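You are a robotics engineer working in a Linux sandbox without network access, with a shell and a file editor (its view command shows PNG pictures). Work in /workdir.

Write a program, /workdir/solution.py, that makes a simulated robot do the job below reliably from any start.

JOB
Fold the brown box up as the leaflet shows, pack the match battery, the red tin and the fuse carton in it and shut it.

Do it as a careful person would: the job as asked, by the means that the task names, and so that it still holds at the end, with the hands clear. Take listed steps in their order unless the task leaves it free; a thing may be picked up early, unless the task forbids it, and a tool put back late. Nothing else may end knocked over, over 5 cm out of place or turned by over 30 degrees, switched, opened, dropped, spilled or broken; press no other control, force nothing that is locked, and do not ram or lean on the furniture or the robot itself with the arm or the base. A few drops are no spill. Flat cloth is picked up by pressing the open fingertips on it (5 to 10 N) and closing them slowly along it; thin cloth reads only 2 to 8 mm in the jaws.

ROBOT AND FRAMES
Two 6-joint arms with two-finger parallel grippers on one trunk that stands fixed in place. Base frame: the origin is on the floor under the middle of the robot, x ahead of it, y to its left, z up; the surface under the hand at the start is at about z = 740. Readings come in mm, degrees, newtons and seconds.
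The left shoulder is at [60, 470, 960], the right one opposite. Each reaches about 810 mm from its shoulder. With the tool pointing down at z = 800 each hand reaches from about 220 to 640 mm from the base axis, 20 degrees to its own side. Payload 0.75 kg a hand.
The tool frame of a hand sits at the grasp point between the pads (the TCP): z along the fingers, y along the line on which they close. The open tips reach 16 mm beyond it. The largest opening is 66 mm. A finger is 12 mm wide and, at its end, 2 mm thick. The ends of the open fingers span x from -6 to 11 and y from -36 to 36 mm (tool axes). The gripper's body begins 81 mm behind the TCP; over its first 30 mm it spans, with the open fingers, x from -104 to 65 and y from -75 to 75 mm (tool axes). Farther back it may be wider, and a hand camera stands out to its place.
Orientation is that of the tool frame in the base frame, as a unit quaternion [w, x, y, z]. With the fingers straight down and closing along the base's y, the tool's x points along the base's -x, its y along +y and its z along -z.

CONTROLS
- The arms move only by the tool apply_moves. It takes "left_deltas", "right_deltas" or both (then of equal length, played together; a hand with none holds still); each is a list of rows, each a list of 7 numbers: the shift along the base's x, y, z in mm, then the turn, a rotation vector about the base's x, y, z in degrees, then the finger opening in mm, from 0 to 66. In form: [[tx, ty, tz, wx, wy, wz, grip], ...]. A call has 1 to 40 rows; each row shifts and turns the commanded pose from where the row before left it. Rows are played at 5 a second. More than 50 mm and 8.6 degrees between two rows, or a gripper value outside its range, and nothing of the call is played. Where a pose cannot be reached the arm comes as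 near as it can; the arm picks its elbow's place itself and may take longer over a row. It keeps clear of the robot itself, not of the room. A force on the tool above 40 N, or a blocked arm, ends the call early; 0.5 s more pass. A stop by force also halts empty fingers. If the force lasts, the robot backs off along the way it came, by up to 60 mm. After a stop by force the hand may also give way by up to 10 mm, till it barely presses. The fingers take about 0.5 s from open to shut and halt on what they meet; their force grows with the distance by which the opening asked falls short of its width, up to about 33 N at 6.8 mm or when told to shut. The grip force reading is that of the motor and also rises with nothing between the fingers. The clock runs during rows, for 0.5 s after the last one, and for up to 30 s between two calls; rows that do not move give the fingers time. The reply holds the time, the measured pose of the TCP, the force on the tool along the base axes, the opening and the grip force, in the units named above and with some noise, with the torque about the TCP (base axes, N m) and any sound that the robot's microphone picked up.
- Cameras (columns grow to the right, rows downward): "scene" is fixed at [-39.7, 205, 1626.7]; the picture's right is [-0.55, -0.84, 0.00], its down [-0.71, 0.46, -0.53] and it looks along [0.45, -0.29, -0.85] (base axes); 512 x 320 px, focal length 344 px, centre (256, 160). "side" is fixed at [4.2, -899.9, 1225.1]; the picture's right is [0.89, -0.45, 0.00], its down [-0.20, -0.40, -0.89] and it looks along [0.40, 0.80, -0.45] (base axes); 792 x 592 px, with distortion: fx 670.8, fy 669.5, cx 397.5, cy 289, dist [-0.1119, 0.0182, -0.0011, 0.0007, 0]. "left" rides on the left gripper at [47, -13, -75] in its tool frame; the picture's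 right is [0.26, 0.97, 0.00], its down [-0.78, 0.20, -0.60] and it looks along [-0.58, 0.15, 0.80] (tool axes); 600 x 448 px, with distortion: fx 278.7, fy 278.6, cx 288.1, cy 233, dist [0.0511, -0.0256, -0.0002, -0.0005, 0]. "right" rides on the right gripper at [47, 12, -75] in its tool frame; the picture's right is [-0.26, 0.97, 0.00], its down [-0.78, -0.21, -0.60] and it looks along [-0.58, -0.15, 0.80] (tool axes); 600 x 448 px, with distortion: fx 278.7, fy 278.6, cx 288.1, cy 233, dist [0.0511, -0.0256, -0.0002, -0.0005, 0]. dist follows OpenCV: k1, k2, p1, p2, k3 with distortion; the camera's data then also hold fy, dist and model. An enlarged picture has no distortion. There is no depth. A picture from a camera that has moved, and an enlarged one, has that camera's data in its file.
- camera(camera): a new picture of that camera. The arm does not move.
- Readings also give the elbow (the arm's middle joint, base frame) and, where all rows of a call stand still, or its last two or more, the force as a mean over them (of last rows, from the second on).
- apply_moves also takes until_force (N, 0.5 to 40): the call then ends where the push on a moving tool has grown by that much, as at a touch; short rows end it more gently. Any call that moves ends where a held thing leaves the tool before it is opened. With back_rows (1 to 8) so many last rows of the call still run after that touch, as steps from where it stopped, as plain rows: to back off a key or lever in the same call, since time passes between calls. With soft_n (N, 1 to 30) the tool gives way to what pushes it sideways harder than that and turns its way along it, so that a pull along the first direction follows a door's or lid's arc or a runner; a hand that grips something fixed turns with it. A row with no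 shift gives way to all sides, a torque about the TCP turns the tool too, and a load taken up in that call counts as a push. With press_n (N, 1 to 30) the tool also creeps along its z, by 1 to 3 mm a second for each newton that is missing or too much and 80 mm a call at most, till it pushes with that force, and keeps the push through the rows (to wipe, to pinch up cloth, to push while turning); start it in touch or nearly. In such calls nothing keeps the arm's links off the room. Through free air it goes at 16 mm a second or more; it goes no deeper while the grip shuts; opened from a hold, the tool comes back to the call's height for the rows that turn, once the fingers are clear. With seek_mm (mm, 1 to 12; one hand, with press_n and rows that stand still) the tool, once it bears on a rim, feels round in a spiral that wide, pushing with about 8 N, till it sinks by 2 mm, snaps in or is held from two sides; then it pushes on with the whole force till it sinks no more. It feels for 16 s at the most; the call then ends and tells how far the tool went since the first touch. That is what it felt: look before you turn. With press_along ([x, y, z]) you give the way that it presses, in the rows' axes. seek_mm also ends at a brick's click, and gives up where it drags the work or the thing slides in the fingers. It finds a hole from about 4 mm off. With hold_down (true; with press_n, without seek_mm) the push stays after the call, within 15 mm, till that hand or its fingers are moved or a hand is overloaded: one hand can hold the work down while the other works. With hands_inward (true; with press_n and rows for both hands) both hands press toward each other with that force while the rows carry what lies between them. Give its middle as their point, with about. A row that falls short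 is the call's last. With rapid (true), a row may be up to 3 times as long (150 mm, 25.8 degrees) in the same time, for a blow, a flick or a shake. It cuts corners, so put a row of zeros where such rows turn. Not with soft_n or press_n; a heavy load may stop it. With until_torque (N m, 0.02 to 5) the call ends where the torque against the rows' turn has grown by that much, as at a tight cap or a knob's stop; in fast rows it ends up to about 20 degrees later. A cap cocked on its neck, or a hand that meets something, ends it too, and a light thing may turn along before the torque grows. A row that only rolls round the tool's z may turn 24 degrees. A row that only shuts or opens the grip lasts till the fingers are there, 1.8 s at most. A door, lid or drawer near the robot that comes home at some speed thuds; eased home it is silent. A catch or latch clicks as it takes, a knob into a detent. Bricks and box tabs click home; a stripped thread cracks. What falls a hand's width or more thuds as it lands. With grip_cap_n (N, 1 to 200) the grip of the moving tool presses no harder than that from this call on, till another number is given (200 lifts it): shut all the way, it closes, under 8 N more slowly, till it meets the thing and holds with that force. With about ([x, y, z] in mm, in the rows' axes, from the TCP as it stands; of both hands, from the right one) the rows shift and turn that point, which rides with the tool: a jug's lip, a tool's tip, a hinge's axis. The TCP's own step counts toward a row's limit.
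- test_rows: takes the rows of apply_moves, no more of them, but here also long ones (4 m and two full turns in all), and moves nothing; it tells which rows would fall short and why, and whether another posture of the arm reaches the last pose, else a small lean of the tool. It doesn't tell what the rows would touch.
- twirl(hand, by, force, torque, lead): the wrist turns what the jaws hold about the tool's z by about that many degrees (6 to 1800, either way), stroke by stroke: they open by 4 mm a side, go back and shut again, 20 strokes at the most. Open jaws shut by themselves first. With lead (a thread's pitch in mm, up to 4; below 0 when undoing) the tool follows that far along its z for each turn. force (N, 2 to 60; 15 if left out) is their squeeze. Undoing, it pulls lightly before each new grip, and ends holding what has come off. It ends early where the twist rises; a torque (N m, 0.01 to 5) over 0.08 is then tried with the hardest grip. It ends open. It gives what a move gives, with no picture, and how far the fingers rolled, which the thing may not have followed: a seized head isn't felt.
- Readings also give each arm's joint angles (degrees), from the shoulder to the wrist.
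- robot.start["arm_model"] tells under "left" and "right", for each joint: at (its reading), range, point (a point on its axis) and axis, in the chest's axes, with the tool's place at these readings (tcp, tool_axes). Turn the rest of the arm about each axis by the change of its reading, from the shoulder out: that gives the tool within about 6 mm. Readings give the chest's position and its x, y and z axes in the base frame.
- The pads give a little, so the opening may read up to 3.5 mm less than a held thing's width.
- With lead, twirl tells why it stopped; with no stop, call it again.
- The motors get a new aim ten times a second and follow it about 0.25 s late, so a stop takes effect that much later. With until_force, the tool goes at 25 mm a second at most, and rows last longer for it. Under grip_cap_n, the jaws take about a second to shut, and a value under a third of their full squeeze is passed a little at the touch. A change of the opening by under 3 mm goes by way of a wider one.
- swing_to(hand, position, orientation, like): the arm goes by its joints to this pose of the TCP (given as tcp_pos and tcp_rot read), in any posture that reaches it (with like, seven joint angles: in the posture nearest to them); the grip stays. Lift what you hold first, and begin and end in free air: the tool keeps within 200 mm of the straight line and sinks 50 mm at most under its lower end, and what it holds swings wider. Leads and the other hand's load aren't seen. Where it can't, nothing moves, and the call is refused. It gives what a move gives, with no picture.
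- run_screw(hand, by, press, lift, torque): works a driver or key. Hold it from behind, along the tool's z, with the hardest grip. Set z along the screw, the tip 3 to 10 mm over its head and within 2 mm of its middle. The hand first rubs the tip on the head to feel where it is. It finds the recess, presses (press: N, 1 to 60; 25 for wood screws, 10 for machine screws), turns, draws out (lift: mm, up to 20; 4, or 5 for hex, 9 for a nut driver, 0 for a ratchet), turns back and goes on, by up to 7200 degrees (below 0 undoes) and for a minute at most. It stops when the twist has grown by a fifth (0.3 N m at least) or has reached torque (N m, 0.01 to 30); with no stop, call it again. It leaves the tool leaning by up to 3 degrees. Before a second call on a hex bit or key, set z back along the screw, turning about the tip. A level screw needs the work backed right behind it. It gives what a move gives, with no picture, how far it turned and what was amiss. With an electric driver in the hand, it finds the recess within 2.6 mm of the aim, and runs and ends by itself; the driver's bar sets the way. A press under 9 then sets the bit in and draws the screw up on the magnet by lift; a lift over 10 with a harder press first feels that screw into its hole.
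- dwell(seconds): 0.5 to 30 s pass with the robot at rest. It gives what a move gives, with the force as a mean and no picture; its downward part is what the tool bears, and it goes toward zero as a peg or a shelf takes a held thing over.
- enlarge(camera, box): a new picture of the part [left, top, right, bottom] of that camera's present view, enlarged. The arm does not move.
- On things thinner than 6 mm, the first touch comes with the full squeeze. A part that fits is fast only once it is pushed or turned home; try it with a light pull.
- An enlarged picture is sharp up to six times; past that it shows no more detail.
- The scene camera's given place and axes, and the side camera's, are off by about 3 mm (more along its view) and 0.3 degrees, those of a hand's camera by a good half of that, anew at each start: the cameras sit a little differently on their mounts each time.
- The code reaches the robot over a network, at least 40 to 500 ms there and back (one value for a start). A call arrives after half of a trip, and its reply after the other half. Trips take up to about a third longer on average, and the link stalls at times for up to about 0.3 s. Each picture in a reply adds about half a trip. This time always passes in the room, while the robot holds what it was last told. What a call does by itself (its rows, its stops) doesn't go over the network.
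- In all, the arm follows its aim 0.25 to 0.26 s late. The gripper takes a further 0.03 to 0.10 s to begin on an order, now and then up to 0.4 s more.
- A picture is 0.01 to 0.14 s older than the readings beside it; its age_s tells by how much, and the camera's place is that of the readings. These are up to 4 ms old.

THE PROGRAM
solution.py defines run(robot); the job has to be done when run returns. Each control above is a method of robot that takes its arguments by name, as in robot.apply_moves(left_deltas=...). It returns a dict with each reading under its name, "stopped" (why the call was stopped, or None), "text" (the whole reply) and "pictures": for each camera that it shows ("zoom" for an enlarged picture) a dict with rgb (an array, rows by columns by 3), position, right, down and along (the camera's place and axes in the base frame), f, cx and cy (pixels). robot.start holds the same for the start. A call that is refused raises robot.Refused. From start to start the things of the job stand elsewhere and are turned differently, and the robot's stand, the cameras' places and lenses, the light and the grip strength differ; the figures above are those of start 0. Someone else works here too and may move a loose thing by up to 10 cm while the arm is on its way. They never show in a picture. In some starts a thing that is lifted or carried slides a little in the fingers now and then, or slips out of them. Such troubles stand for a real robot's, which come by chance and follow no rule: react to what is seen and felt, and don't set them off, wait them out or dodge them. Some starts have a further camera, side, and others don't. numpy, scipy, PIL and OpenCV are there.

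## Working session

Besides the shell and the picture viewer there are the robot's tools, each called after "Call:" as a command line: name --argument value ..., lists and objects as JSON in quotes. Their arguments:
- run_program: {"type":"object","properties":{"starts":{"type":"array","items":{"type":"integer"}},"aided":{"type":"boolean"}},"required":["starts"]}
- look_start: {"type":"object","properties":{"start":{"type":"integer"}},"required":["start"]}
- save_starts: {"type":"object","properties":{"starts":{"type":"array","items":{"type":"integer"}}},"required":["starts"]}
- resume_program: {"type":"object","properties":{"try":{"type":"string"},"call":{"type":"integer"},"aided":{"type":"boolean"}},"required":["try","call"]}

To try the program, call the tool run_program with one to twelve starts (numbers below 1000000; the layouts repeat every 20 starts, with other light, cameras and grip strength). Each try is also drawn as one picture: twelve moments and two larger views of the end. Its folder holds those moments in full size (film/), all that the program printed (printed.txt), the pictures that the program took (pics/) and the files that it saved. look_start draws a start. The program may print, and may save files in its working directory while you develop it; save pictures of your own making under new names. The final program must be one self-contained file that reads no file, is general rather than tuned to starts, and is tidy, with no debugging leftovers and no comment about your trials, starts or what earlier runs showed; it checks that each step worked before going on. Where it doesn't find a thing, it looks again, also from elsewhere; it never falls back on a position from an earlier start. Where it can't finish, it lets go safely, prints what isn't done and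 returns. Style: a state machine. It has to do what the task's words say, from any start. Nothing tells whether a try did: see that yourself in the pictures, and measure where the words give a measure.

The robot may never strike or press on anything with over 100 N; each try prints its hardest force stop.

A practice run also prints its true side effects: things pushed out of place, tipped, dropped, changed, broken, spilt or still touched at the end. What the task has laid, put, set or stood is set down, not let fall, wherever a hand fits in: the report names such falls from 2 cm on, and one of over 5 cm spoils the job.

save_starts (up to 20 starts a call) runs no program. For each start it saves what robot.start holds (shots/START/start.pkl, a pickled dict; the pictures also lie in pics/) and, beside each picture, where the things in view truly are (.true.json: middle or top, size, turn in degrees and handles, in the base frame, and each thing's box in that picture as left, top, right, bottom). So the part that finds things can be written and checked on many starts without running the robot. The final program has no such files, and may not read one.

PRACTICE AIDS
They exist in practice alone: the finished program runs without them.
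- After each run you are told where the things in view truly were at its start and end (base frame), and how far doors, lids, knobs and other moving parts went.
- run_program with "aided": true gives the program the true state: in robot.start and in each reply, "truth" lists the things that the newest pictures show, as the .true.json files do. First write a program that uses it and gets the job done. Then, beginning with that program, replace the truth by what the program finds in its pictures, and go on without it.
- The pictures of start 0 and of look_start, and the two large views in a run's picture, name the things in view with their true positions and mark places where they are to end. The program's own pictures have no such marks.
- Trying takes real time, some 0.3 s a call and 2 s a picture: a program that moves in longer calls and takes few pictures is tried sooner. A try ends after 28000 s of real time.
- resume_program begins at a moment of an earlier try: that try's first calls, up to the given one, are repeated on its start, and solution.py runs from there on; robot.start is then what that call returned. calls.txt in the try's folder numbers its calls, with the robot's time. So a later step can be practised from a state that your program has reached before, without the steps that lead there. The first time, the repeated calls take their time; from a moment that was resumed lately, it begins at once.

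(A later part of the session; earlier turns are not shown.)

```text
truly, at the end (base frame, mm): brown box middle [353.0, 67.0, 741.0], turned -172.0 degrees; match battery middle [364.0, 27.0, 752.0], turned 98.0 degrees; brown box inside top [354.0, 65.0, 743.0], turned -172.0 degrees; red tin middle [311.0, 80.0, 754.0], turned 169.0 degrees; fuse carton middle [390.0, 92.0, 753.0], turned -171.0 degrees; brown box wall top middle [342.0, 150.0, 792.0], turned to 91.8 degrees (shut 90.0, open 0.0); brown box front wall middle [341.0, 153.0, 767.0], turned to 89.4 degrees (shut 90.0, open 0.0); brown box lid flap middle [343.0, 141.0, 777.0], turned to 88.6 degrees (shut 90.0, open 0.0); brown box inner wall middle [342.0, 146.0, 767.0], turned to 87.4 degrees (shut 90.0, open 0.0); brown box right front ear middle [270.0, 139.0, 767.0], turned to 89.6 degrees (shut 90.0, open 0.0); brown box left front ear middle [414.0, 160.0, 767.0], turned to 89.6 degrees (shut 90.0, open 0.0); brown box lid middle [354.0, 60.0, 795.0], turned to 90.8 degrees (shut 90.0, open 0.0); brown box right lid wing middle [259.0, 50.0, 775.0], turned to 91.9 degrees (shut 90.0, open 0.0); brown box right side middle [253.0, 53.0, 767.0], turned to 89.4 degrees (shut 90.0, open 0.0); brown box left lid wing middle [450.0, 77.0, 775.0], turned to 90.8 degrees (shut 90.0, open 0.0); brown box left side middle [454.0, 81.0, 767.0], turned to 89.4 degrees (shut 90.0, open 0.0)
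truly, parts that move: brown box back wall turns from 90 (shut) to 0 (open) degrees: -0 at the start, -1.5 to 90.5 on the way, 87.4 at the end; brown box front wall turns from 90 (shut) to 0 (open) degrees: -0 at the start, -4.8 to 91.2 on the way, 89.4 at the end; brown box left side turns from 90 (shut) to 0 (open) degrees: 0 at the start, 0 to 142.3 on the way, 89.4 at the end; brown box right side turns from 90 (shut) to 0 (open) degrees: 0 at the start, 0 to 139.4 on the way, 89.4 at the end; brown box wall top turns from 90 (shut) to 0 (open) degrees: -0 at the start, -0.7 to 93.7 on the way, 91.8 at the end; brown box left back ear turns from 90 (shut) to 0 (open) degrees: 0 at the start, -11.1 to 161.9 on the way, 89.4 at the end; brown box right back ear turns from 90 (shut) to 0 (open) degrees: 0 at the start, -5.3 to 160.5 on the way, 89.4 at the end; brown box left front ear turns from 90 (shut) to 0 (open) degrees: -0 at the start, -11 to 163.1 on the way, 89.6 at the end
At 0 s: find the blank
At 62 s: make room for folding
At 115 s: make room for folding
At 136 s: make room for folding
At 156 s: make room for folding
At 156 s: raise the far side wall
At 232 s: raise the near side wall
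At 324 s: turn the four ears in
At 445 s: crease the inner wall
At 512 s: roll the front wall over and lock it
At 619 s: raise the far wing
At 647 s: raise the far wing
At 676 s: raise the far wing
At 743 s: raise the near wing
At 842 s: raise the flap
At 907 s: pack the battery, the tin and the carton
At 935 s: pack the battery, the tin and the carton
At 985 s: pack the battery, the tin and the carton
At 1004 s: pack the battery, the tin and the carton
At 1022 s: shut the lid
The box is folded, packed and shut.

start 60: the program ran to its end; ended at 1036 s after 625 calls; force stops 1, the hardest at 40 N; side effects: none; picture: runs/094_start60/film.png
truly, at the start (base frame, mm): brown box middle [327.0, -145.0, 741.0], turned 159.0 degrees; match battery middle [519.0, 178.0, 749.0], turned 97.0 degrees; brown box inside top [326.0, -147.0, 743.0], turned 159.0 degrees; red tin middle [451.0, 98.0, 751.0], turned 135.0 degrees; fuse carton middle [327.0, 149.0, 750.0], turned -114.0 degrees; brown box front wall middle [368.0, -41.0, 741.0], turned to -0.0 degrees (shut 90.0, open 0.0); brown box back wall middle [286.0, -250.0, 741.0], turned to -0.0 degrees (shut 90.0, open 0.0); brown box left side middle [445.0, -192.0, 741.0], turned to 0.0 degrees (shut 90.0, open 0.0); brown box right side middle [208.0, -99.0, 741.0], turned to 0.0 degrees (shut 90.0, open 0.0); brown box wall top middle [378.0, -14.0, 741.0], turned to -0.0 degrees (shut 90.0, open 0.0); brown box inner wall middle [389.0, 13.0, 741.0], turned to -0.0 degrees (shut 90.0, open 0.0); brown box left front ear middle [486.0, -87.0, 741.0], turned to -0.0 degrees (shut 90.0, open 0.0); brown box right front ear middle [250.0, 6.0, 741.0], turned to -0.0 degrees (shut 90.0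, open 0.0); brown box left back ear middle [404.0, -296.0, 741.0], turned to 0.0 degrees (shut 90.0, open 0.0); brown box right back ear middle [168.0, -203.0, 741.0], turned to 0.0 degrees (shut 90.0, open 0.0); brown box lid middle [246.0, -349.0, 741.0], turned to -0.0 degrees (shut 90.0, open 0.0)
truly, at the end (base frame, mm): brown box middle [356.0, 59.0, 741.0], turned -172.0 degrees; match battery middle [363.0, 22.0, 752.0], turned 97.0 degrees; brown box inside top [356.0, 57.0, 743.0], turned -172.0 degrees; red tin middle [314.0, 77.0, 754.0], turned 137.0 degrees; fuse carton middle [393.0, 89.0, 753.0], turned -173.0 degrees; brown box wall top middle [345.0, 142.0, 792.0], turned to 92.0 degrees (shut 90.0, open 0.0); brown box front wall middle [344.0, 145.0, 767.0], turned to 89.4 degrees (shut 90.0, open 0.0); brown box lid flap middle [346.0, 134.0, 773.0], turned to 87.7 degrees (shut 90.0, open 0.0); brown box inner wall middle [345.0, 138.0, 767.0], turned to 87.2 degrees (shut 90.0, open 0.0); brown box right front ear middle [273.0, 132.0, 767.0], turned to 89.6 degrees (shut 90.0, open 0.0); brown box left front ear middle [416.0, 151.0, 767.0], turned to 89.6 degrees (shut 90.0, open 0.0); brown box lid middle [357.0, 52.0, 793.0], turned to 91.8 degrees (shut 90.0, open 0.0); brown box right lid wing middle [262.0, 43.0, 774.0], turned to 94.2 degrees (shut 90.0, open 0.0); brown box right side middle [255.0, 45.0, 767.0], turned to 89.5 degrees (shut 90.0, open 0.0); brown box left lid wing middle [452.0, 68.0, 774.0], turned to 90.4 degrees (shut 90.0, open 0.0); brown box left side middle [457.0, 73.0, 767.0], turned to 89.8 degrees (shut 90.0, open 0.0)
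truly, parts that move: brown box front wall turns from 90 (shut) to 0 (open) degrees: -0 at the start, -5.6 to 90.6 on the way, 89.4 at the end; brown box back wall turns from 90 (shut) to 0 (open) degrees: -0 at the start, -1.7 to 90.5 on the way, 87.5 at the end; brown box left side turns from 90 (shut) to 0 (open) degrees: 0 at the start, 0 to 141.7 on the way, 89.8 at the end; brown box right side turns from 90 (shut) to 0 (open) degrees: 0 at the start, 0 to 146.8 on the way, 89.5 at the end; brown box wall top turns from 90 (shut) to 0 (open) degrees: -0 at the start, -0.8 to 94.7 on the way, 92 at the end; brown box inner wall turns from 90 (shut) to 0 (open) degrees: -0 at the start, -0.1 to 122 on the way, 87.2 at the end; brown box left front ear turns from 90 (shut) to 0 (open) degrees: -0 at the start, -9.6 to 162.4 on the way, 89.6 at the end; brown box right front ear turns from 90 (shut) to 0 (open) degrees: -0 at the start, -21 to 159.4 on the way, 89.6 at the end
At 0 s: find the blank
At 56 s: make room for folding
At 105 s: make room for folding
At 125 s: make room for folding
At 144 s: make room for folding
At 144 s: raise the far side wall
At 228 s: raise the near side wall
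At 324 s: turn the four ears in
At 437 s: crease the inner wall
At 507 s: roll the front wall over and lock it
At 614 s: raise the far wing
At 686 s: raise the near wing
At 780 s: raise the flap
At 848 s: pack the battery, the tin and the carton
At 891 s: pack the battery, the tin and the carton
At 910 s: pack the battery, the tin and the carton
At 928 s: pack the battery, the tin and the carton
At 945 s: shut the lid
The box is folded, packed and shut.

start 67: the program ran to its end; ended at 990 s after 663 calls; force stops 3, the hardest at 40 N; side effects: none; picture: runs/094_start67/film.png
truly, at the start (base frame, mm): brown box middle [311.0, -202.0, 741.0], turned -174.0 degrees; match battery middle [366.0, 228.0, 749.0], turned 105.0 degrees; brown box inside top [311.0, -204.0, 743.0], turned -174.0 degrees; red tin middle [369.0, 91.0, 751.0], turned 26.0 degrees; fuse carton middle [461.0, 89.0, 750.0], turned -163.0 degrees; brown box left side middle [437.0, -190.0, 741.0], turned to 0.0 degrees (shut 90.0, open 0.0); brown box left back ear middle [448.0, -301.0, 741.0], turned to 0.0 degrees (shut 90.0, open 0.0); brown box back wall middle [322.0, -314.0, 741.0], turned to -0.0 degrees (shut 90.0, open 0.0); brown box left front ear middle [426.0, -78.0, 741.0], turned to -0.0 degrees (shut 90.0, open 0.0); brown box front wall middle [300.0, -91.0, 741.0], turned to -0.0 degrees (shut 90.0, open 0.0); brown box inner wall middle [294.0, -34.0, 741.0], turned to -0.0 degrees (shut 90.0, open 0.0); brown box left lid wing middle [449.0, -412.0, 741.0], turned to 0.0 degrees (shut 90.0, open 0.0); brown box wall top middle [297.0, -62.0, 741.0], turned to -0.0 degrees (shut 90.0, open 0.0); brown box lid middle [333.0, -420.0, 741.0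], turned to 0.0 degrees (shut 90.0, open 0.0); leaflet middle [702.0, -125.0, 873.0], turned -81.0 degrees; brown box right side middle [184.0, -215.0, 741.0], turned to 0.0 degrees (shut 90.0, open 0.0)
truly, at the end (base frame, mm): brown box middle [355.0, 61.0, 741.0], turned -173.0 degrees; match battery middle [361.0, 21.0, 752.0], turned 97.0 degrees; brown box inside top [355.0, 59.0, 743.0], turned -173.0 degrees; red tin middle [306.0, 79.0, 754.0], turned 26.0 degrees; fuse carton middle [388.0, 89.0, 753.0], turned -173.0 degrees; brown box wall top middle [345.0, 144.0, 792.0], turned to 90.9 degrees (shut 90.0, open 0.0); brown box front wall middle [344.0, 147.0, 767.0], turned to 89.4 degrees (shut 90.0, open 0.0); brown box right front ear middle [273.0, 134.0, 767.0], turned to 89.6 degrees (shut 90.0, open 0.0); brown box lid flap middle [346.0, 135.0, 774.0], turned to 87.8 degrees (shut 90.0, open 0.0); brown box inner wall middle [345.0, 140.0, 767.0], turned to 88.3 degrees (shut 90.0, open 0.0); brown box left front ear middle [416.0, 153.0, 767.0], turned to 89.6 degrees (shut 90.0, open 0.0); brown box lid middle [356.0, 54.0, 794.0], turned to 91.8 degrees (shut 90.0, open 0.0); brown box right lid wing middle [260.0, 45.0, 774.0], turned to 91.4 degrees (shut 90.0, open 0.0); brown box right side middle [254.0, 48.0, 767.0], turned to 89.5 degrees (shut 90.0, open 0.0); brown box left lid wing middle [451.0, 69.0, 774.0], turned to 93.5 degrees (shut 90.0, open 0.0); brown box left side middle [456.0, 74.0, 767.0], turned to 89.4 degrees (shut 90.0, open 0.0)
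truly, parts that move: brown box left side turns from 90 (shut) to 0 (open) degrees: 0 at the start, 0 to 137.9 on the way, 89.4 at the end; brown box left back ear turns from 90 (shut) to 0 (open) degrees: 0 at the start, -3.8 to 162.1 on the way, 89.4 at the end; brown box back wall turns from 90 (shut) to 0 (open) degrees: -0 at the start, -1.8 to 90.5 on the way, 87.5 at the end; brown box left front ear turns from 90 (shut) to 0 (open) degrees: -0 at the start, -3.7 to 160.6 on the way, 89.6 at the end; brown box front wall turns from 90 (shut) to 0 (open) degrees: -0 at the start, -4.7 to 92 on the way, 89.4 at the end; brown box inner wall turns from 90 (shut) to 0 (open) degrees: -0 at the start, -0 to 127.4 on the way, 88.3 at the end; brown box left lid wing turns from 90 (shut) to 0 (open) degrees: 0 at the start, 0 to 172 on the way, 93.5 at the end; brown box wall top turns from 90 (shut) to 0 (open) degrees: -0 at the start, -0.9 to 94.9 on the way, 90.9 at the end
At 0 s: find the blank
At 48 s: make room for folding
At 90 s: make room for folding
At 108 s: make room for folding
At 125 s: make room for folding
At 125 s: raise the far side wall
At 196 s: raise the far side wall
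At 249 s: raise the near side wall
At 338 s: turn the four ears in
At 449 s: crease the inner wall
At 508 s: roll the front wall over and lock it
At 604 s: raise the far wing
At 677 s: raise the near wing
At 764 s: raise the flap
At 817 s: pack the battery, the tin and the carton
At 853 s: pack the battery, the tin and the carton
At 872 s: pack the battery, the tin and the carton
At 890 s: pack the battery, the tin and the carton
At 905 s: shut the lid
The box is folded, packed and shut.
```

```bash
cd /workdir; ls; ls runs | tail -20; cat runs/094_start54/printed.txt | head -40; cat runs/094_start54/dbg.txt | head -60; ls runs/094_start54 runs/094_start54/pics
```

```text
__pycache__
d.sh
dbg.txt
dev
fin.sh
mk.sh
my
pics
runs
s.sh
sheet.py
shots
solution.py
src
src_088
src_final_v1
src_first_shut
src_inner_first
src_lid_ok
src_prevision
start0
093_start44
093_start45
093_start46
093_start47
093_start48
093_start49
093_start51
093_start52
094_start45
094_start46
094_start47
094_start48
094_start53
094_start54
094_start55
094_start57
094_start58
094_start59
094_start60
094_start67
At 0 s: find the blank
Setback: the blank is not to be seen
At 59 s: find the blank
Setback: the blank is not to be seen
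At 119 s: find the blank
Setback: the blank is not to be seen
At 180 s: find the blank
Setback: the blank is not to be seen
===== 0 0.0 FIND
   >> 29 right hand out of reach, approached as far as the arm can: row 5 (row 5: the arm can't take that pose from this posture; short by 8.0 mm and 10.0 degrees)
   agree 1258 7 721 mm 0.3
34 59.0 LOOK 1 FAILED   TRUE  | 288 -121 -14
  L [0. 0. 0. 0. 0. 0. 0. 0. 0. 0. 0. 0. 0. 0. 0. 0.] 
  R [0. 0. 0. 0. 0. 0. 0. 0. 0. 0. 0. 0. 0. 0. 0. 0.]
TROUBLE the blank is not to be seen
===== 34 59.0 FIND
   >> 63 right hand out of reach, approached as far as the arm can: row 5 (row 5: the arm can't take that pose from this posture; short by 7.0 mm and 10.0 degrees)
   agree 1242 11 702 mm 0.2
68 119.4 LOOK 2 FAILED   TRUE  | 288 -121 -14
  L [0. 0. 0. 0. 0. 0. 0. 0. 0. 0. 0. 0. 0. 0. 0. 0.] 
  R [0. 0. 0. 0. 0. 0. 0. 0. 0. 0. 0. 0. 0. 0. 0. 0.]
TROUBLE the blank is not to be seen
===== 68 119.4 FIND
   >> 97 right hand out of reach, approached as far as the arm can: row 5 (row 5: joint 6 at its end (1 is at the shoulder); short by 9.0 mm and 10.0 degrees)
   agree 1246 10 688 mm 0.3
102 180.5 LOOK 3 FAILED   TRUE  | 288 -121 -14
  L [0. 0. 0. 0. 0. 0. 0. 0. 0. 0. 0. 0. 0. 0. 0. 0.] 
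  R [0. 0. 0. 0. 0. 0. 0. 0. 0. 0. 0. 0. 0. 0. 0. 0.]
TROUBLE the blank is not to be seen
===== 102 180.5 FIND
   >> 131 right hand out of reach, approached as far as the arm can: row 5 (row 5: joint 6 at its end (1 is at the shoulder); short by 8.0 mm and 9.0 degrees)
   agree 1259 7 732 mm 0.3
136 241.6 LOOK 4 FAILED   TRUE  | 288 -121 -14
  L [0. 0. 0. 0. 0. 0. 0. 0. 0. 0. 0. 0. 0. 0. 0. 0.] 
  R [0. 0. 0. 0. 0. 0. 0. 0. 0. 0. 0. 0. 0. 0. 0. 0.]
TROUBLE the blank is not to be seen
===== 136 241.6 FIND
runs/094_start54:
calls.txt
cp0000.pkl
cp0034.pkl
cp0068.pkl
cp0102.pkl
cp0136.pkl
dbg.txt
film
film.png
look01.pkl
look02.pkl
look03.pkl
look04.pkl
pics
printed.txt
solution.py
start.pkl
trace.pkl

runs/094_start54/pics:
000_left.json
000_left.png
000_right.json
000_right.png
000_scene.json
000_scene.png
000_side.json
000_side.png
001_scene.json
001_scene.png
002_side.json
002_side.png
003_left.json
003_left.png
004_right.json
004_right.png
008_left.json
008_left.png
011_left.json
011_left.png
014_left.json
014_left.png
016_left.json
016_left.png
018_left.json
018_left.png
021_left.json
021_left.png
024_left.json
024_left.png
028_right.json
028_right.png
030_right.json
030_right.png
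033_right.json
033_right.png
035_right.json
035_right.png
037_right.json
037_right.png
041_right.json
041_right.png
043_right.json
043_right.png
044_scene.json
044_scene.png
045_side.json
045_side.png
046_left.json
046_left.png
047_right.json
047_right.png
051_left.json
051_left.png
054_left.json
054_left.png
057_left.json
057_left.png
059_left.json
059_left.png
061_left.json
061_left.png
064_left.json
064_left.png
066_left.json
066_left.png
070_right.json
070_right.png
073_right.json
073_right.png
075_right.json
075_right.png
078_right.json
078_right.png
080_right.json
080_right.png
083_right.json
083_right.png
085_right.json
085_right.png
086_scene.json
086_scene.png
087_side.json
087_side.png
088_left.json
088_left.png
089_right.json
089_right.png
093_left.json
093_left.png
095_left.json
095_left.png
098_left.json
098_left.png
100_left.json
100_left.png
102_left.json
102_left.png
104_left.json
104_left.png
107_left.json
107_left.png
111_right.json
111_right.png
113_right.json
113_right.png
115_right.json
115_right.png
118_right.json
118_right.png
120_right.json
120_right.png
123_right.json
123_right.png
125_right.json
125_right.png
126_scene.json
126_scene.png
127_side.json
127_side.png
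128_left.json
128_left.png
129_right.json
129_right.png
133_left.json
133_left.png
135_left.json
135_left.png
137_left.json
137_left.png
140_left.json
140_left.png
142_left.json
142_left.png
144_left.json
144_left.png
146_left.json
146_left.png
150_right.json
150_right.png
152_right.json
152_right.png
154_right.json
154_right.png
157_right.json
157_right.png
159_right.json
159_right.png
161_right.json
161_right.png
164_right.json
164_right.png
```

```bash
cd /workdir; wc -l src/*; cat src/g_job.py
```

```text
   85 src/a_geom.py
  148 src/b_blank.py
  318 src/c_arm.py
  345 src/d_sight.py
  371 src/e_fold.py
  225 src/f_pack.py
  429 src/g_job.py
    7 src/t1.py
    7 src/t2.py
    7 src/t3.py
   12 src/t4.py
   11 src/t5.py
   10 src/t6.py
   10 src/t7.py
    8 src/t8.py
   62 src/z_dev.py
 2055 total

# ---------------------------------------------------------------- the job

class State(Enum):
    FIND = "find the blank"
    MAKE_ROOM = "make room for folding"
    FAR_SIDE = "raise the far side wall"
    NEAR_SIDE = "raise the near side wall"
    EARS = "turn the four ears in"
    CREASE_INNER = "crease the inner wall"
    FRONT = "roll the front wall over and lock it"
    FAR_WING = "raise the far wing"
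    NEAR_WING = "raise the near wing"
    FLAP = "raise the flap"
    PACK = "pack the battery, the tin and the carton"
    SHUT = "shut the lid"
    DONE = "done"


MOST_TRIES = {State.MAKE_ROOM: 12, State.PACK: 16}
USUAL_TRIES = 6

# Where the box must stand (x, y, yaw, and how exactly) for the hands to reach what they work on.
FAR_STATION, NEAR_STATION, EAR_STATION = (335, -200, 0, 10), (408, -230, 0, 10), (375, -230, 0, 10)
FRONT_STATION, FAR_WING_STATION, NEAR_WING_STATION = (368, 0, -5, 10), (368, 0, -5, 22), (372, 40, 8, 10)
LID_STATION = (360, 48, 8, 22)
WORK_ZONE = (560, 215)       # the box and the hands need the table short of this x and y
EASY_REACH = 550             # from the shoulder, with the fingers straight down
PARKING = [vec(x, 268, TABLE) for x in range(270, 531, 10)]
FLOOR_MIDDLE, FLOOR_HALF = vec(0, -3), vec(101.5, 80)      # of the folded box, inside
RESTING = {"left": vec(290, 340, TABLE + 190), "right": vec(290, -480, TABLE + 190)}
SIDES = ("near side", "far side")
EARS = ("near back ear", "far back ear", "far front ear", "near front ear")

# To learn a hand's errors: where on the blank it looks, from which side, how far off and how high,
# and how the picture is turned.
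LEARNING_VIEWS = [(-70, 0, 40, 380, 0), (60, 70, 140, 300, 55), (-200, 70, 120, 240, 80),
                  (-70, 0, 240, 280, -80), (-200, -70, 140, 300, -50), (100, -70, 120, 230, -20),
                  (-70, 180, 60, 330, 30)]


class Job:
    """Each state is the method of its name, and returns the state that comes next."""

    def __init__(self, robot):
        self.link = Link(robot)
        self.left, self.right = self.link.left, self.link.right
        self.sight = Sight(self.link)
        self.box = Box(vec(370, -130, TABLE), 0)
        self.tries = Counter()
        self.seen_by = []         # the hands that have seen the box since it was last touched
        self.loose = []           # the panels that were worked on since then
        self.items = [Item("match battery", (96, 34, 19), "black", (0, -38)),
                      Item("red tin", (50, 50, 22), "red", (-42, 22)),
                      Item("fuse carton", (62, 42, 21), "yellow", (38, 22))]

    def run(self, state=State.FIND):
        setbacks = Trouble, self.link.robot.Refused
        while state is not State.DONE and self.tries[state] < MOST_TRIES.get(state, USUAL_TRIES):
            self.tries[state] += 1
            if checkpoint(self, state): return  #D
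            print(f"At {self.link.reply['clock']:.0f} s: {state.value}")
            try:
                state = getattr(self, state.name.lower())()
            except setbacks as setback:
                say("TROUBLE", setback)  #D
                print(f"Setback: {setback}")
                self.seen_by = []
                with suppress(*setbacks):
                    self.let_go()
        with suppress(*setbacks):
            self.let_go()
            self.rest(self.left)
            self.rest(self.right)
        if state is State.DONE:
            print("The box is folded, packed and shut.")
        else:
            print("Not done: " + "; ".join(step.value for step in list(State)[list(State).index(state):-1]))

    # ------------------------------------------------------------ what the states share

    def let_go(self):
        for hand in (self.left, self.right):
            if hand.at()[2] < self.link.clear_height - 30 or hand.squeeze > 4:
                hand.let_go(min(OPEN, hand.gap + 22))
                hand.rise(self.link.clear_height)

    def rest(self, hand):
        spot = RESTING[hand.name]
        if norm(hand.at() - spot) > 60:
            hand.travel(spot, hand.easiest(spot, upright(-X)), OPEN)

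    def other(self, hand):
        return self.left if hand is self.right else self.right

    def touched(self, *panels, **angles):
        """The box has been handled: it may have shifted, and these panels have moved."""
        self.box = self.box.bent(**angles)
        self.seen_by, self.loose = [], list(dict.fromkeys([*self.loose, *panels, *angles]))

    def survey(self, hand, name, attempt):
        """Two pictures of the box, from either side of a panel's crease."""
        box, panel = self.box, PANELS[name]
        middle, pivot = box.at(0, -70), box.at(*panel.pivot)
        out = about_z(40 * attempt) @ box.way(*panel.outward)
        eyes = [(middle - 80 * out + 370 * Z, middle), (pivot + 50 * out + 340 * Z, (middle + pivot) / 2)]
        self.rest(self.other(hand))
        return [self.sight.view_from(hand, eye, target, box.way(0, 1)) for eye, target in eyes]

    def look(self, hands, name):
        """Find out how the box stands now, unless these hands have seen that."""
        if all(hand in self.seen_by for hand in hands):
            return
        for attempt in range(3):
            views = [view for hand in hands for view in self.survey(hand, name, attempt)]
            if attempt:
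                _, self.box = search(self.box, views + self.sight.fixed_views(), 300, range(-90, 91, 6), 8)
            if "lid" in self.loose:
                self.box = self.sight.opened(self.box, views)
            _, box = search(self.box, views, 130, range(-24, 25, 3), 4)
            box = self.sight.fit(box, views, self.loose)
            keep(self, views, box)  #D
            if box:
                self.box, self.seen_by, self.loose = box, list(hands), []
                self.link.clear_height = np.concatenate(box.corners())[:, 2].max(initial=TABLE + 55) + 30
                return
        raise Trouble("the box is not to be seen")

    def confirmer(self, hand, thing):
        return lambda: self.sight.confirm(hand, thing)

    def slide(self, there):
        """Move the box by a side wall that stands, or else by pressing on it."""
        hand, box = self.right, self.box
        if box.raised > 25:
            self.rest(self.right)
            self.touched()
            lid = Lid(self.link, box)
            lid.hold_box()
            self.box = there
            lid.haul(there)
            return
        self.rest(self.left)
        for name in self.walls:
            for along in (0, 40, -40):
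                crease = Crease(hand, box, name, along)
                goal = crease.hauled(box, there, 18, 15 if name == "far side" else 0)
                if all(point[0] > 250 and hand.reaches(point + up * Z, turn, 6) for up in (0, 60)
                       for point, turn in ((crease.line, crease.straight), (goal.point, goal.turn))):
                    held = crease.pinch(box.angle[name], 18, self.confirmer(hand, box))
                    self.touched()
                    if held:
                        self.box = there
                        hand.move(goal, step=16, swing=3)
                        note('hauled', hand)  #D
                        hand.settle(goal.point, goal.turn, within=4)
                        note('hauled', hand)  #D
                    crease.leave()
                    return
        for v in (-30, 30, -110, -200):
            spot, shift = box.at(0, v, CARD), there.centre - box.centre
            turn = hand.easiest(spot, upright(box.way(1, 0)))
            if hand.reaches(spot, turn, 6) and hand.reaches(spot + shift, turn, 6):
                press_on(hand, spot, turn, 30, 16, self.confirmer(hand, box))
                self.box = box.moved(there.centre, box.yaw)
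                self.touched()
                drag(hand, shift, 16)
                return
        raise Trouble("the box lies out of reach")

    @property
    def walls(self):
        """The side walls that stand."""
        return [name for name in SIDES if self.box.angle[name] > 55]

    def bring(self, station, name, hands):
        """Have the box stand at a station, seen by these hands. The flat blank keeps its turn."""
        self.look(self.seen_by or hands, name)
        x, y, yaw, within = station
        for slack in within * vec(1, 1.5, 2):
            there = (self.box.moved((x, y), yaw) if self.walls
                     else self.box.moved((x, np.clip(self.box.centre[1], y - 100, y)), self.box.yaw))
            if norm(self.box.centre - there.centre) < slack and abs(self.box.yaw - there.yaw) < slack / 2:
                self.look(hands, name)
                return
            self.look([self.right], name)
            self.slide(there)
            self.look(hands, name)
        raise Trouble("the box does not slide")

    def stand(self, name, station, enough, squash=None, overbend=True):
        """Fold a panel up, and on to the angle `squash`. Tells whether it keeps the angle `enough`."""
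        self.look(self.seen_by or [self.right], name)
        if self.box.angle[name] < enough:
            self.bring(station, name, [self.right])
            rest, crease = self.box.angle[name], Crease(self.right, self.box, name)
            crease.land(rest, self.confirmer(self.right, self.box))
            self.touched(name)
            if (rest >= LYING or crease.break_in()) and crease.stand_up(rest < LYING):
                self.touched(**{name: enough + 6})
                if overbend:
                    crease.overbend(47, .5)
                if squash:
                    crease.squash(squash)
            crease.leave()
            self.look([self.right], name)
        return self.box.angle[name] >= enough

    def scan_items(self, items, attempt):
        """Look for items over the whole table."""
        self.rest(self.right)
        across = about_z(25 * attempt) @ Y
        views = [self.sight.view_from(self.left, vec(x, y, TABLE + 370), vec(x + 50, y - 30, TABLE), across)
                 for x, y in ((270, 200 - 100 * attempt), (460, 200 - 100 * attempt))]
        views += self.sight.fixed_views()
        for item in items:
            item.centre, item.yaw = vec(430, 130, TABLE), 0
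            score, found = search(item, views, 330, [0] if item.round else range(0, 180, 15), 4)
            item.centre, item.yaw = found.centre, found.yaw
            say("scan", item.name, "%.2f" % score, item.centre, item.yaw)  #D

    def spot(self, item, view, radius):
        """Tells whether a view shows an item within a radius of where it was, and notes its place."""
        _, found = search(item, [view], radius, [0] if item.round else range(0, 180, 10), 3)
        found.centre[2] = TABLE + CARD * self.inside(found, 0)
        score, found = search(found, [view], 12, [0] if item.round else range(-8, 9, 2), 1)
        item_note(self, found, score, view)  #D
        if score > .55:
            item.centre, item.yaw = found.centre, wrap(found.yaw, 180)
        return score > .55

    def locate(self, item):
        """Look at an item from close by; glare or a finger may hide it, or it may have been moved."""
        for attempt in range(4):
            if attempt or item.centre is None:
                self.scan_items([item], max(0, attempt - 1))
            self.rest(self.right)
            for offset in (vec(-30, 0, 260), vec(-110, 90, 250)):
                view = self.sight.view_from(self.left, item.centre + offset, item.centre, Y)
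                if self.spot(item, view, 130):
                    return
        raise Trouble(f"the {item.name} is not to be seen")

    def inside(self, item, margin):
        """Whether an item lies on the box's floor, by a margin clear of its walls."""
        corners = self.box.local(item.footprint)[:, :2]
        return bool(np.all(abs(corners - FLOOR_MIDDLE) < FLOOR_HALF - margin))

    def obstacles(self, item):
        """The outlines of the other items, and of the panels that stand."""
        return ([other.footprint for other in self.items if other is not item]
                + [corners for corners in self.box.corners() if corners[:, 2].max() > TABLE + 20])

    def move_item(self, item, turn, spot, yaw, lift):
        if not pick_up(self.left, item, turn, self.confirmer(self.left, item)):
            raise Trouble(f"the {item.name} was missed")
        item.dropped = not carry(self.left, item, turn, spot, yaw, lift)
        if item.dropped:
            item.centre = vec(*self.left.at()[:2], TABLE)
            self.touched()
            self.locate(item)
        else:
            item.centre, item.yaw = spot, yaw

    def draw_item(self, item, spot, most):
        """Draw an item that cannot be gripped toward a spot, by pressing on it."""
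        hand, top, way = self.left, item.centre + item.size[2] * Z, (spot - item.centre) * [1, 1, 0]
        shift = way * min(1, most / max(1, norm(way)))
        turn = hand.leaned_to_reach([top, top + 30 * Z], upright(hand.shoulder - top))
        press_on(hand, top + 4 * Z, turn, 16, 12, self.confirmer(hand, item))
        item.centre, item.dropped = item.centre + shift, False
        self.touched()
        drag(hand, shift, 12)

    def park(self, item):
        """Put an item aside, well within reach."""
        obstacles = self.obstacles(item)
        turn = grasp(self.left, item, obstacles, (0, 8, 16))
        if turn is None:
            self.draw_item(item, np.mean(PARKING, 0), max(30, self.distance(item) - EASY_REACH))
        else:
            merits = [min(clearance(spot, obstacles), 220) - norm(spot - item.centre) / 20
                      for spot in PARKING]
            self.move_item(item, turn, PARKING[np.argmax(merits)], 0, 34)

    def distance(self, item):
        """From the left shoulder, seen from above."""
        return norm((item.centre - self.left.shoulder)[:2])

    # ------------------------------------------------------------ the states

    def find(self):
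        """Find the blank, and learn each hand's errors from several pictures of it."""
        self.sight.forget()
        views = self.sight.fixed_views() + [self.sight.picture(hand) for hand in (self.left, self.right)]
        _, box = search(Box(vec(370, -130, TABLE), 0), views, 320, range(-180, 180, 4), 7)
        views = []
        for hand in (self.left, self.right):
            self.rest(self.other(hand))
            for v, side, distance, height, spin in LEARNING_VIEWS:
                target = box.at(0, v)
                back = about_z(side) @ unit((hand.shoulder - target) * [1, 1, 0])
                views.append(self.sight.view_from(hand, target + distance * back + height * Z, target,
                                                  about_z(spin) @ box.way(0, 1), .01))
        found = self.sight.fit(box, views, reaches=(50, 40, 30, 20, 12, 8, 5, 5))
        keep(self, views, found, box)  #D
        if not found:
            raise Trouble("the blank is not to be seen")
        self.box, self.seen_by = found, [self.left, self.right]
        return State.MAKE_ROOM

    def make_room(self):
        if any(item.centre is None for item in self.items):
            self.bring(FAR_STATION, "far side", [self.right])
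            self.scan_items(self.items, 0)
            for item in self.items:
                self.locate(item)
        for item in sorted(self.items, key=self.distance):
            if np.any(np.all(item.footprint[:, :2] < WORK_ZONE, 1)) or self.distance(item) > EASY_REACH + 20:
                self.locate(item)
                self.park(item)
                return State.MAKE_ROOM
        return State.FAR_SIDE

    def far_side(self):
        enough = min(76, 85 - 3 * self.tries[State.FAR_SIDE])
        return State.NEAR_SIDE if self.stand("far side", FAR_STATION, enough, 158) else State.FAR_SIDE

    def near_side(self):
        enough = min(76, 85 - 3 * self.tries[State.NEAR_SIDE])
        return State.EARS if self.stand("near side", NEAR_STATION, enough, 158) else State.NEAR_SIDE

    def ears(self):
        self.bring(EAR_STATION, "front", [self.right, self.left])
        ears = [name for name in EARS if self.box.angle[name] < 70]
        if not ears:
            return State.CREASE_INNER
        self.sight.confirm(self.left, self.box)
        pin(self.left, self.box.at(0, 184, CARD), self.box.way(0, -1), 42, OPEN)
        self.touched()
        for name in ears:
            self.box.angle[name] = twist_ear(self.right, self.box, name)
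        self.left.let_go()
        done = all(self.box.angle[name] >= 70 for name in EARS)
        return State.CREASE_INNER if done else State.EARS

    def crease_inner(self):
        return State.FRONT if self.stand("inner", EAR_STATION, 33, overbend=False) else State.CREASE_INNER

    def front(self):
        self.bring(FRONT_STATION, "front", [self.left, self.right])
        roll = Roll(self.link, self.box)
        self.sight.confirm(self.right, self.box)
        pin(self.right, self.box.at(0, -35, CARD), self.box.way(0, 1), 30, 18)
        self.touched(front=50, top=30, inner=75)
        roll.push_up()
        rolled = roll.roll_over()
        self.right.let_go()
        self.right.rise(TABLE + 90)
        if rolled and roll.lock():
            self.box = self.box.bent(front=90, top=80, inner=100, **dict.fromkeys(SIDES, 90))
            self.loose = ["front"]
        self.left.let_go(20, 2)
        self.left.let_go(40, 0)
        self.left.rise(TABLE + 110)
        self.look([self.right], "front")
        return State.FAR_WING if self.box.angle["front"] > 78 else State.FRONT

    def far_wing(self):
        enough = 90 - 2 * self.tries[State.FAR_WING]
        return State.NEAR_WING if self.stand("far wing", FAR_WING_STATION, enough, 175) else State.FAR_WING

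    def near_wing(self):
        enough = 90 - 2 * self.tries[State.NEAR_WING]
        return State.FLAP if self.stand("near wing", NEAR_WING_STATION, enough, 175) else State.NEAR_WING

    def flap(self):
        return State.PACK if self.stand("flap", LID_STATION, 58) else State.FLAP

    def pack(self):
        self.bring(LID_STATION, "base", [self.left])
        for item in self.items:
            if item.dropped or not self.inside(item, 6):
                self.locate(item)
                turn = grasp(self.left, item, self.obstacles(item), (0, 8))
                berth = self.box.at(*item.berth, CARD)
                if turn is not None:
                    self.move_item(item, turn, berth, self.box.yaw, 70)
                elif self.inside(item, -6):
                    self.draw_item(item, berth, 30)
                else:
                    self.park(item)
                return State.PACK
        self.touched()
        self.look([self.right, self.left], "base")
        view = self.sight.view_from(self.left, self.box.at(-20, 20, 300), self.box.centre, self.box.way(0, 1))
        for item in self.items:
            if not self.spot(item, view, 90):
                self.locate(item)
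        return State.SHUT if all(self.inside(item, 6) for item in self.items) else State.PACK

    def shut(self):
        self.look([self.right, self.left], "base")
        if self.box.raised < 150:
            self.bring(LID_STATION, "base", [self.right, self.left])
        lid, raised = Lid(self.link, self.box), self.box.raised
        self.sight.confirm(self.left, self.box)
        self.touched("back", "lid")
        if raised < 150:
            lid.hold_box()
            if raised < 25:
                lid.lift()
            if raised < 55:
                lid.raise_from_behind()
            else:
                self.right.travel(self.box.at(0, -290, 140), lid.rolled(self.right, 62), 0)
            lid.push_back_wall()
            lid.fold_over()
            lid.release_box()
            lid.tuck()
            lid.withdraw()
        else:
            lid.press_home()
        self.look([self.left], "near side")
        return State.DONE if self.box.raised > 173 else State.SHUT


def run(robot):
    Job(robot).run()
```

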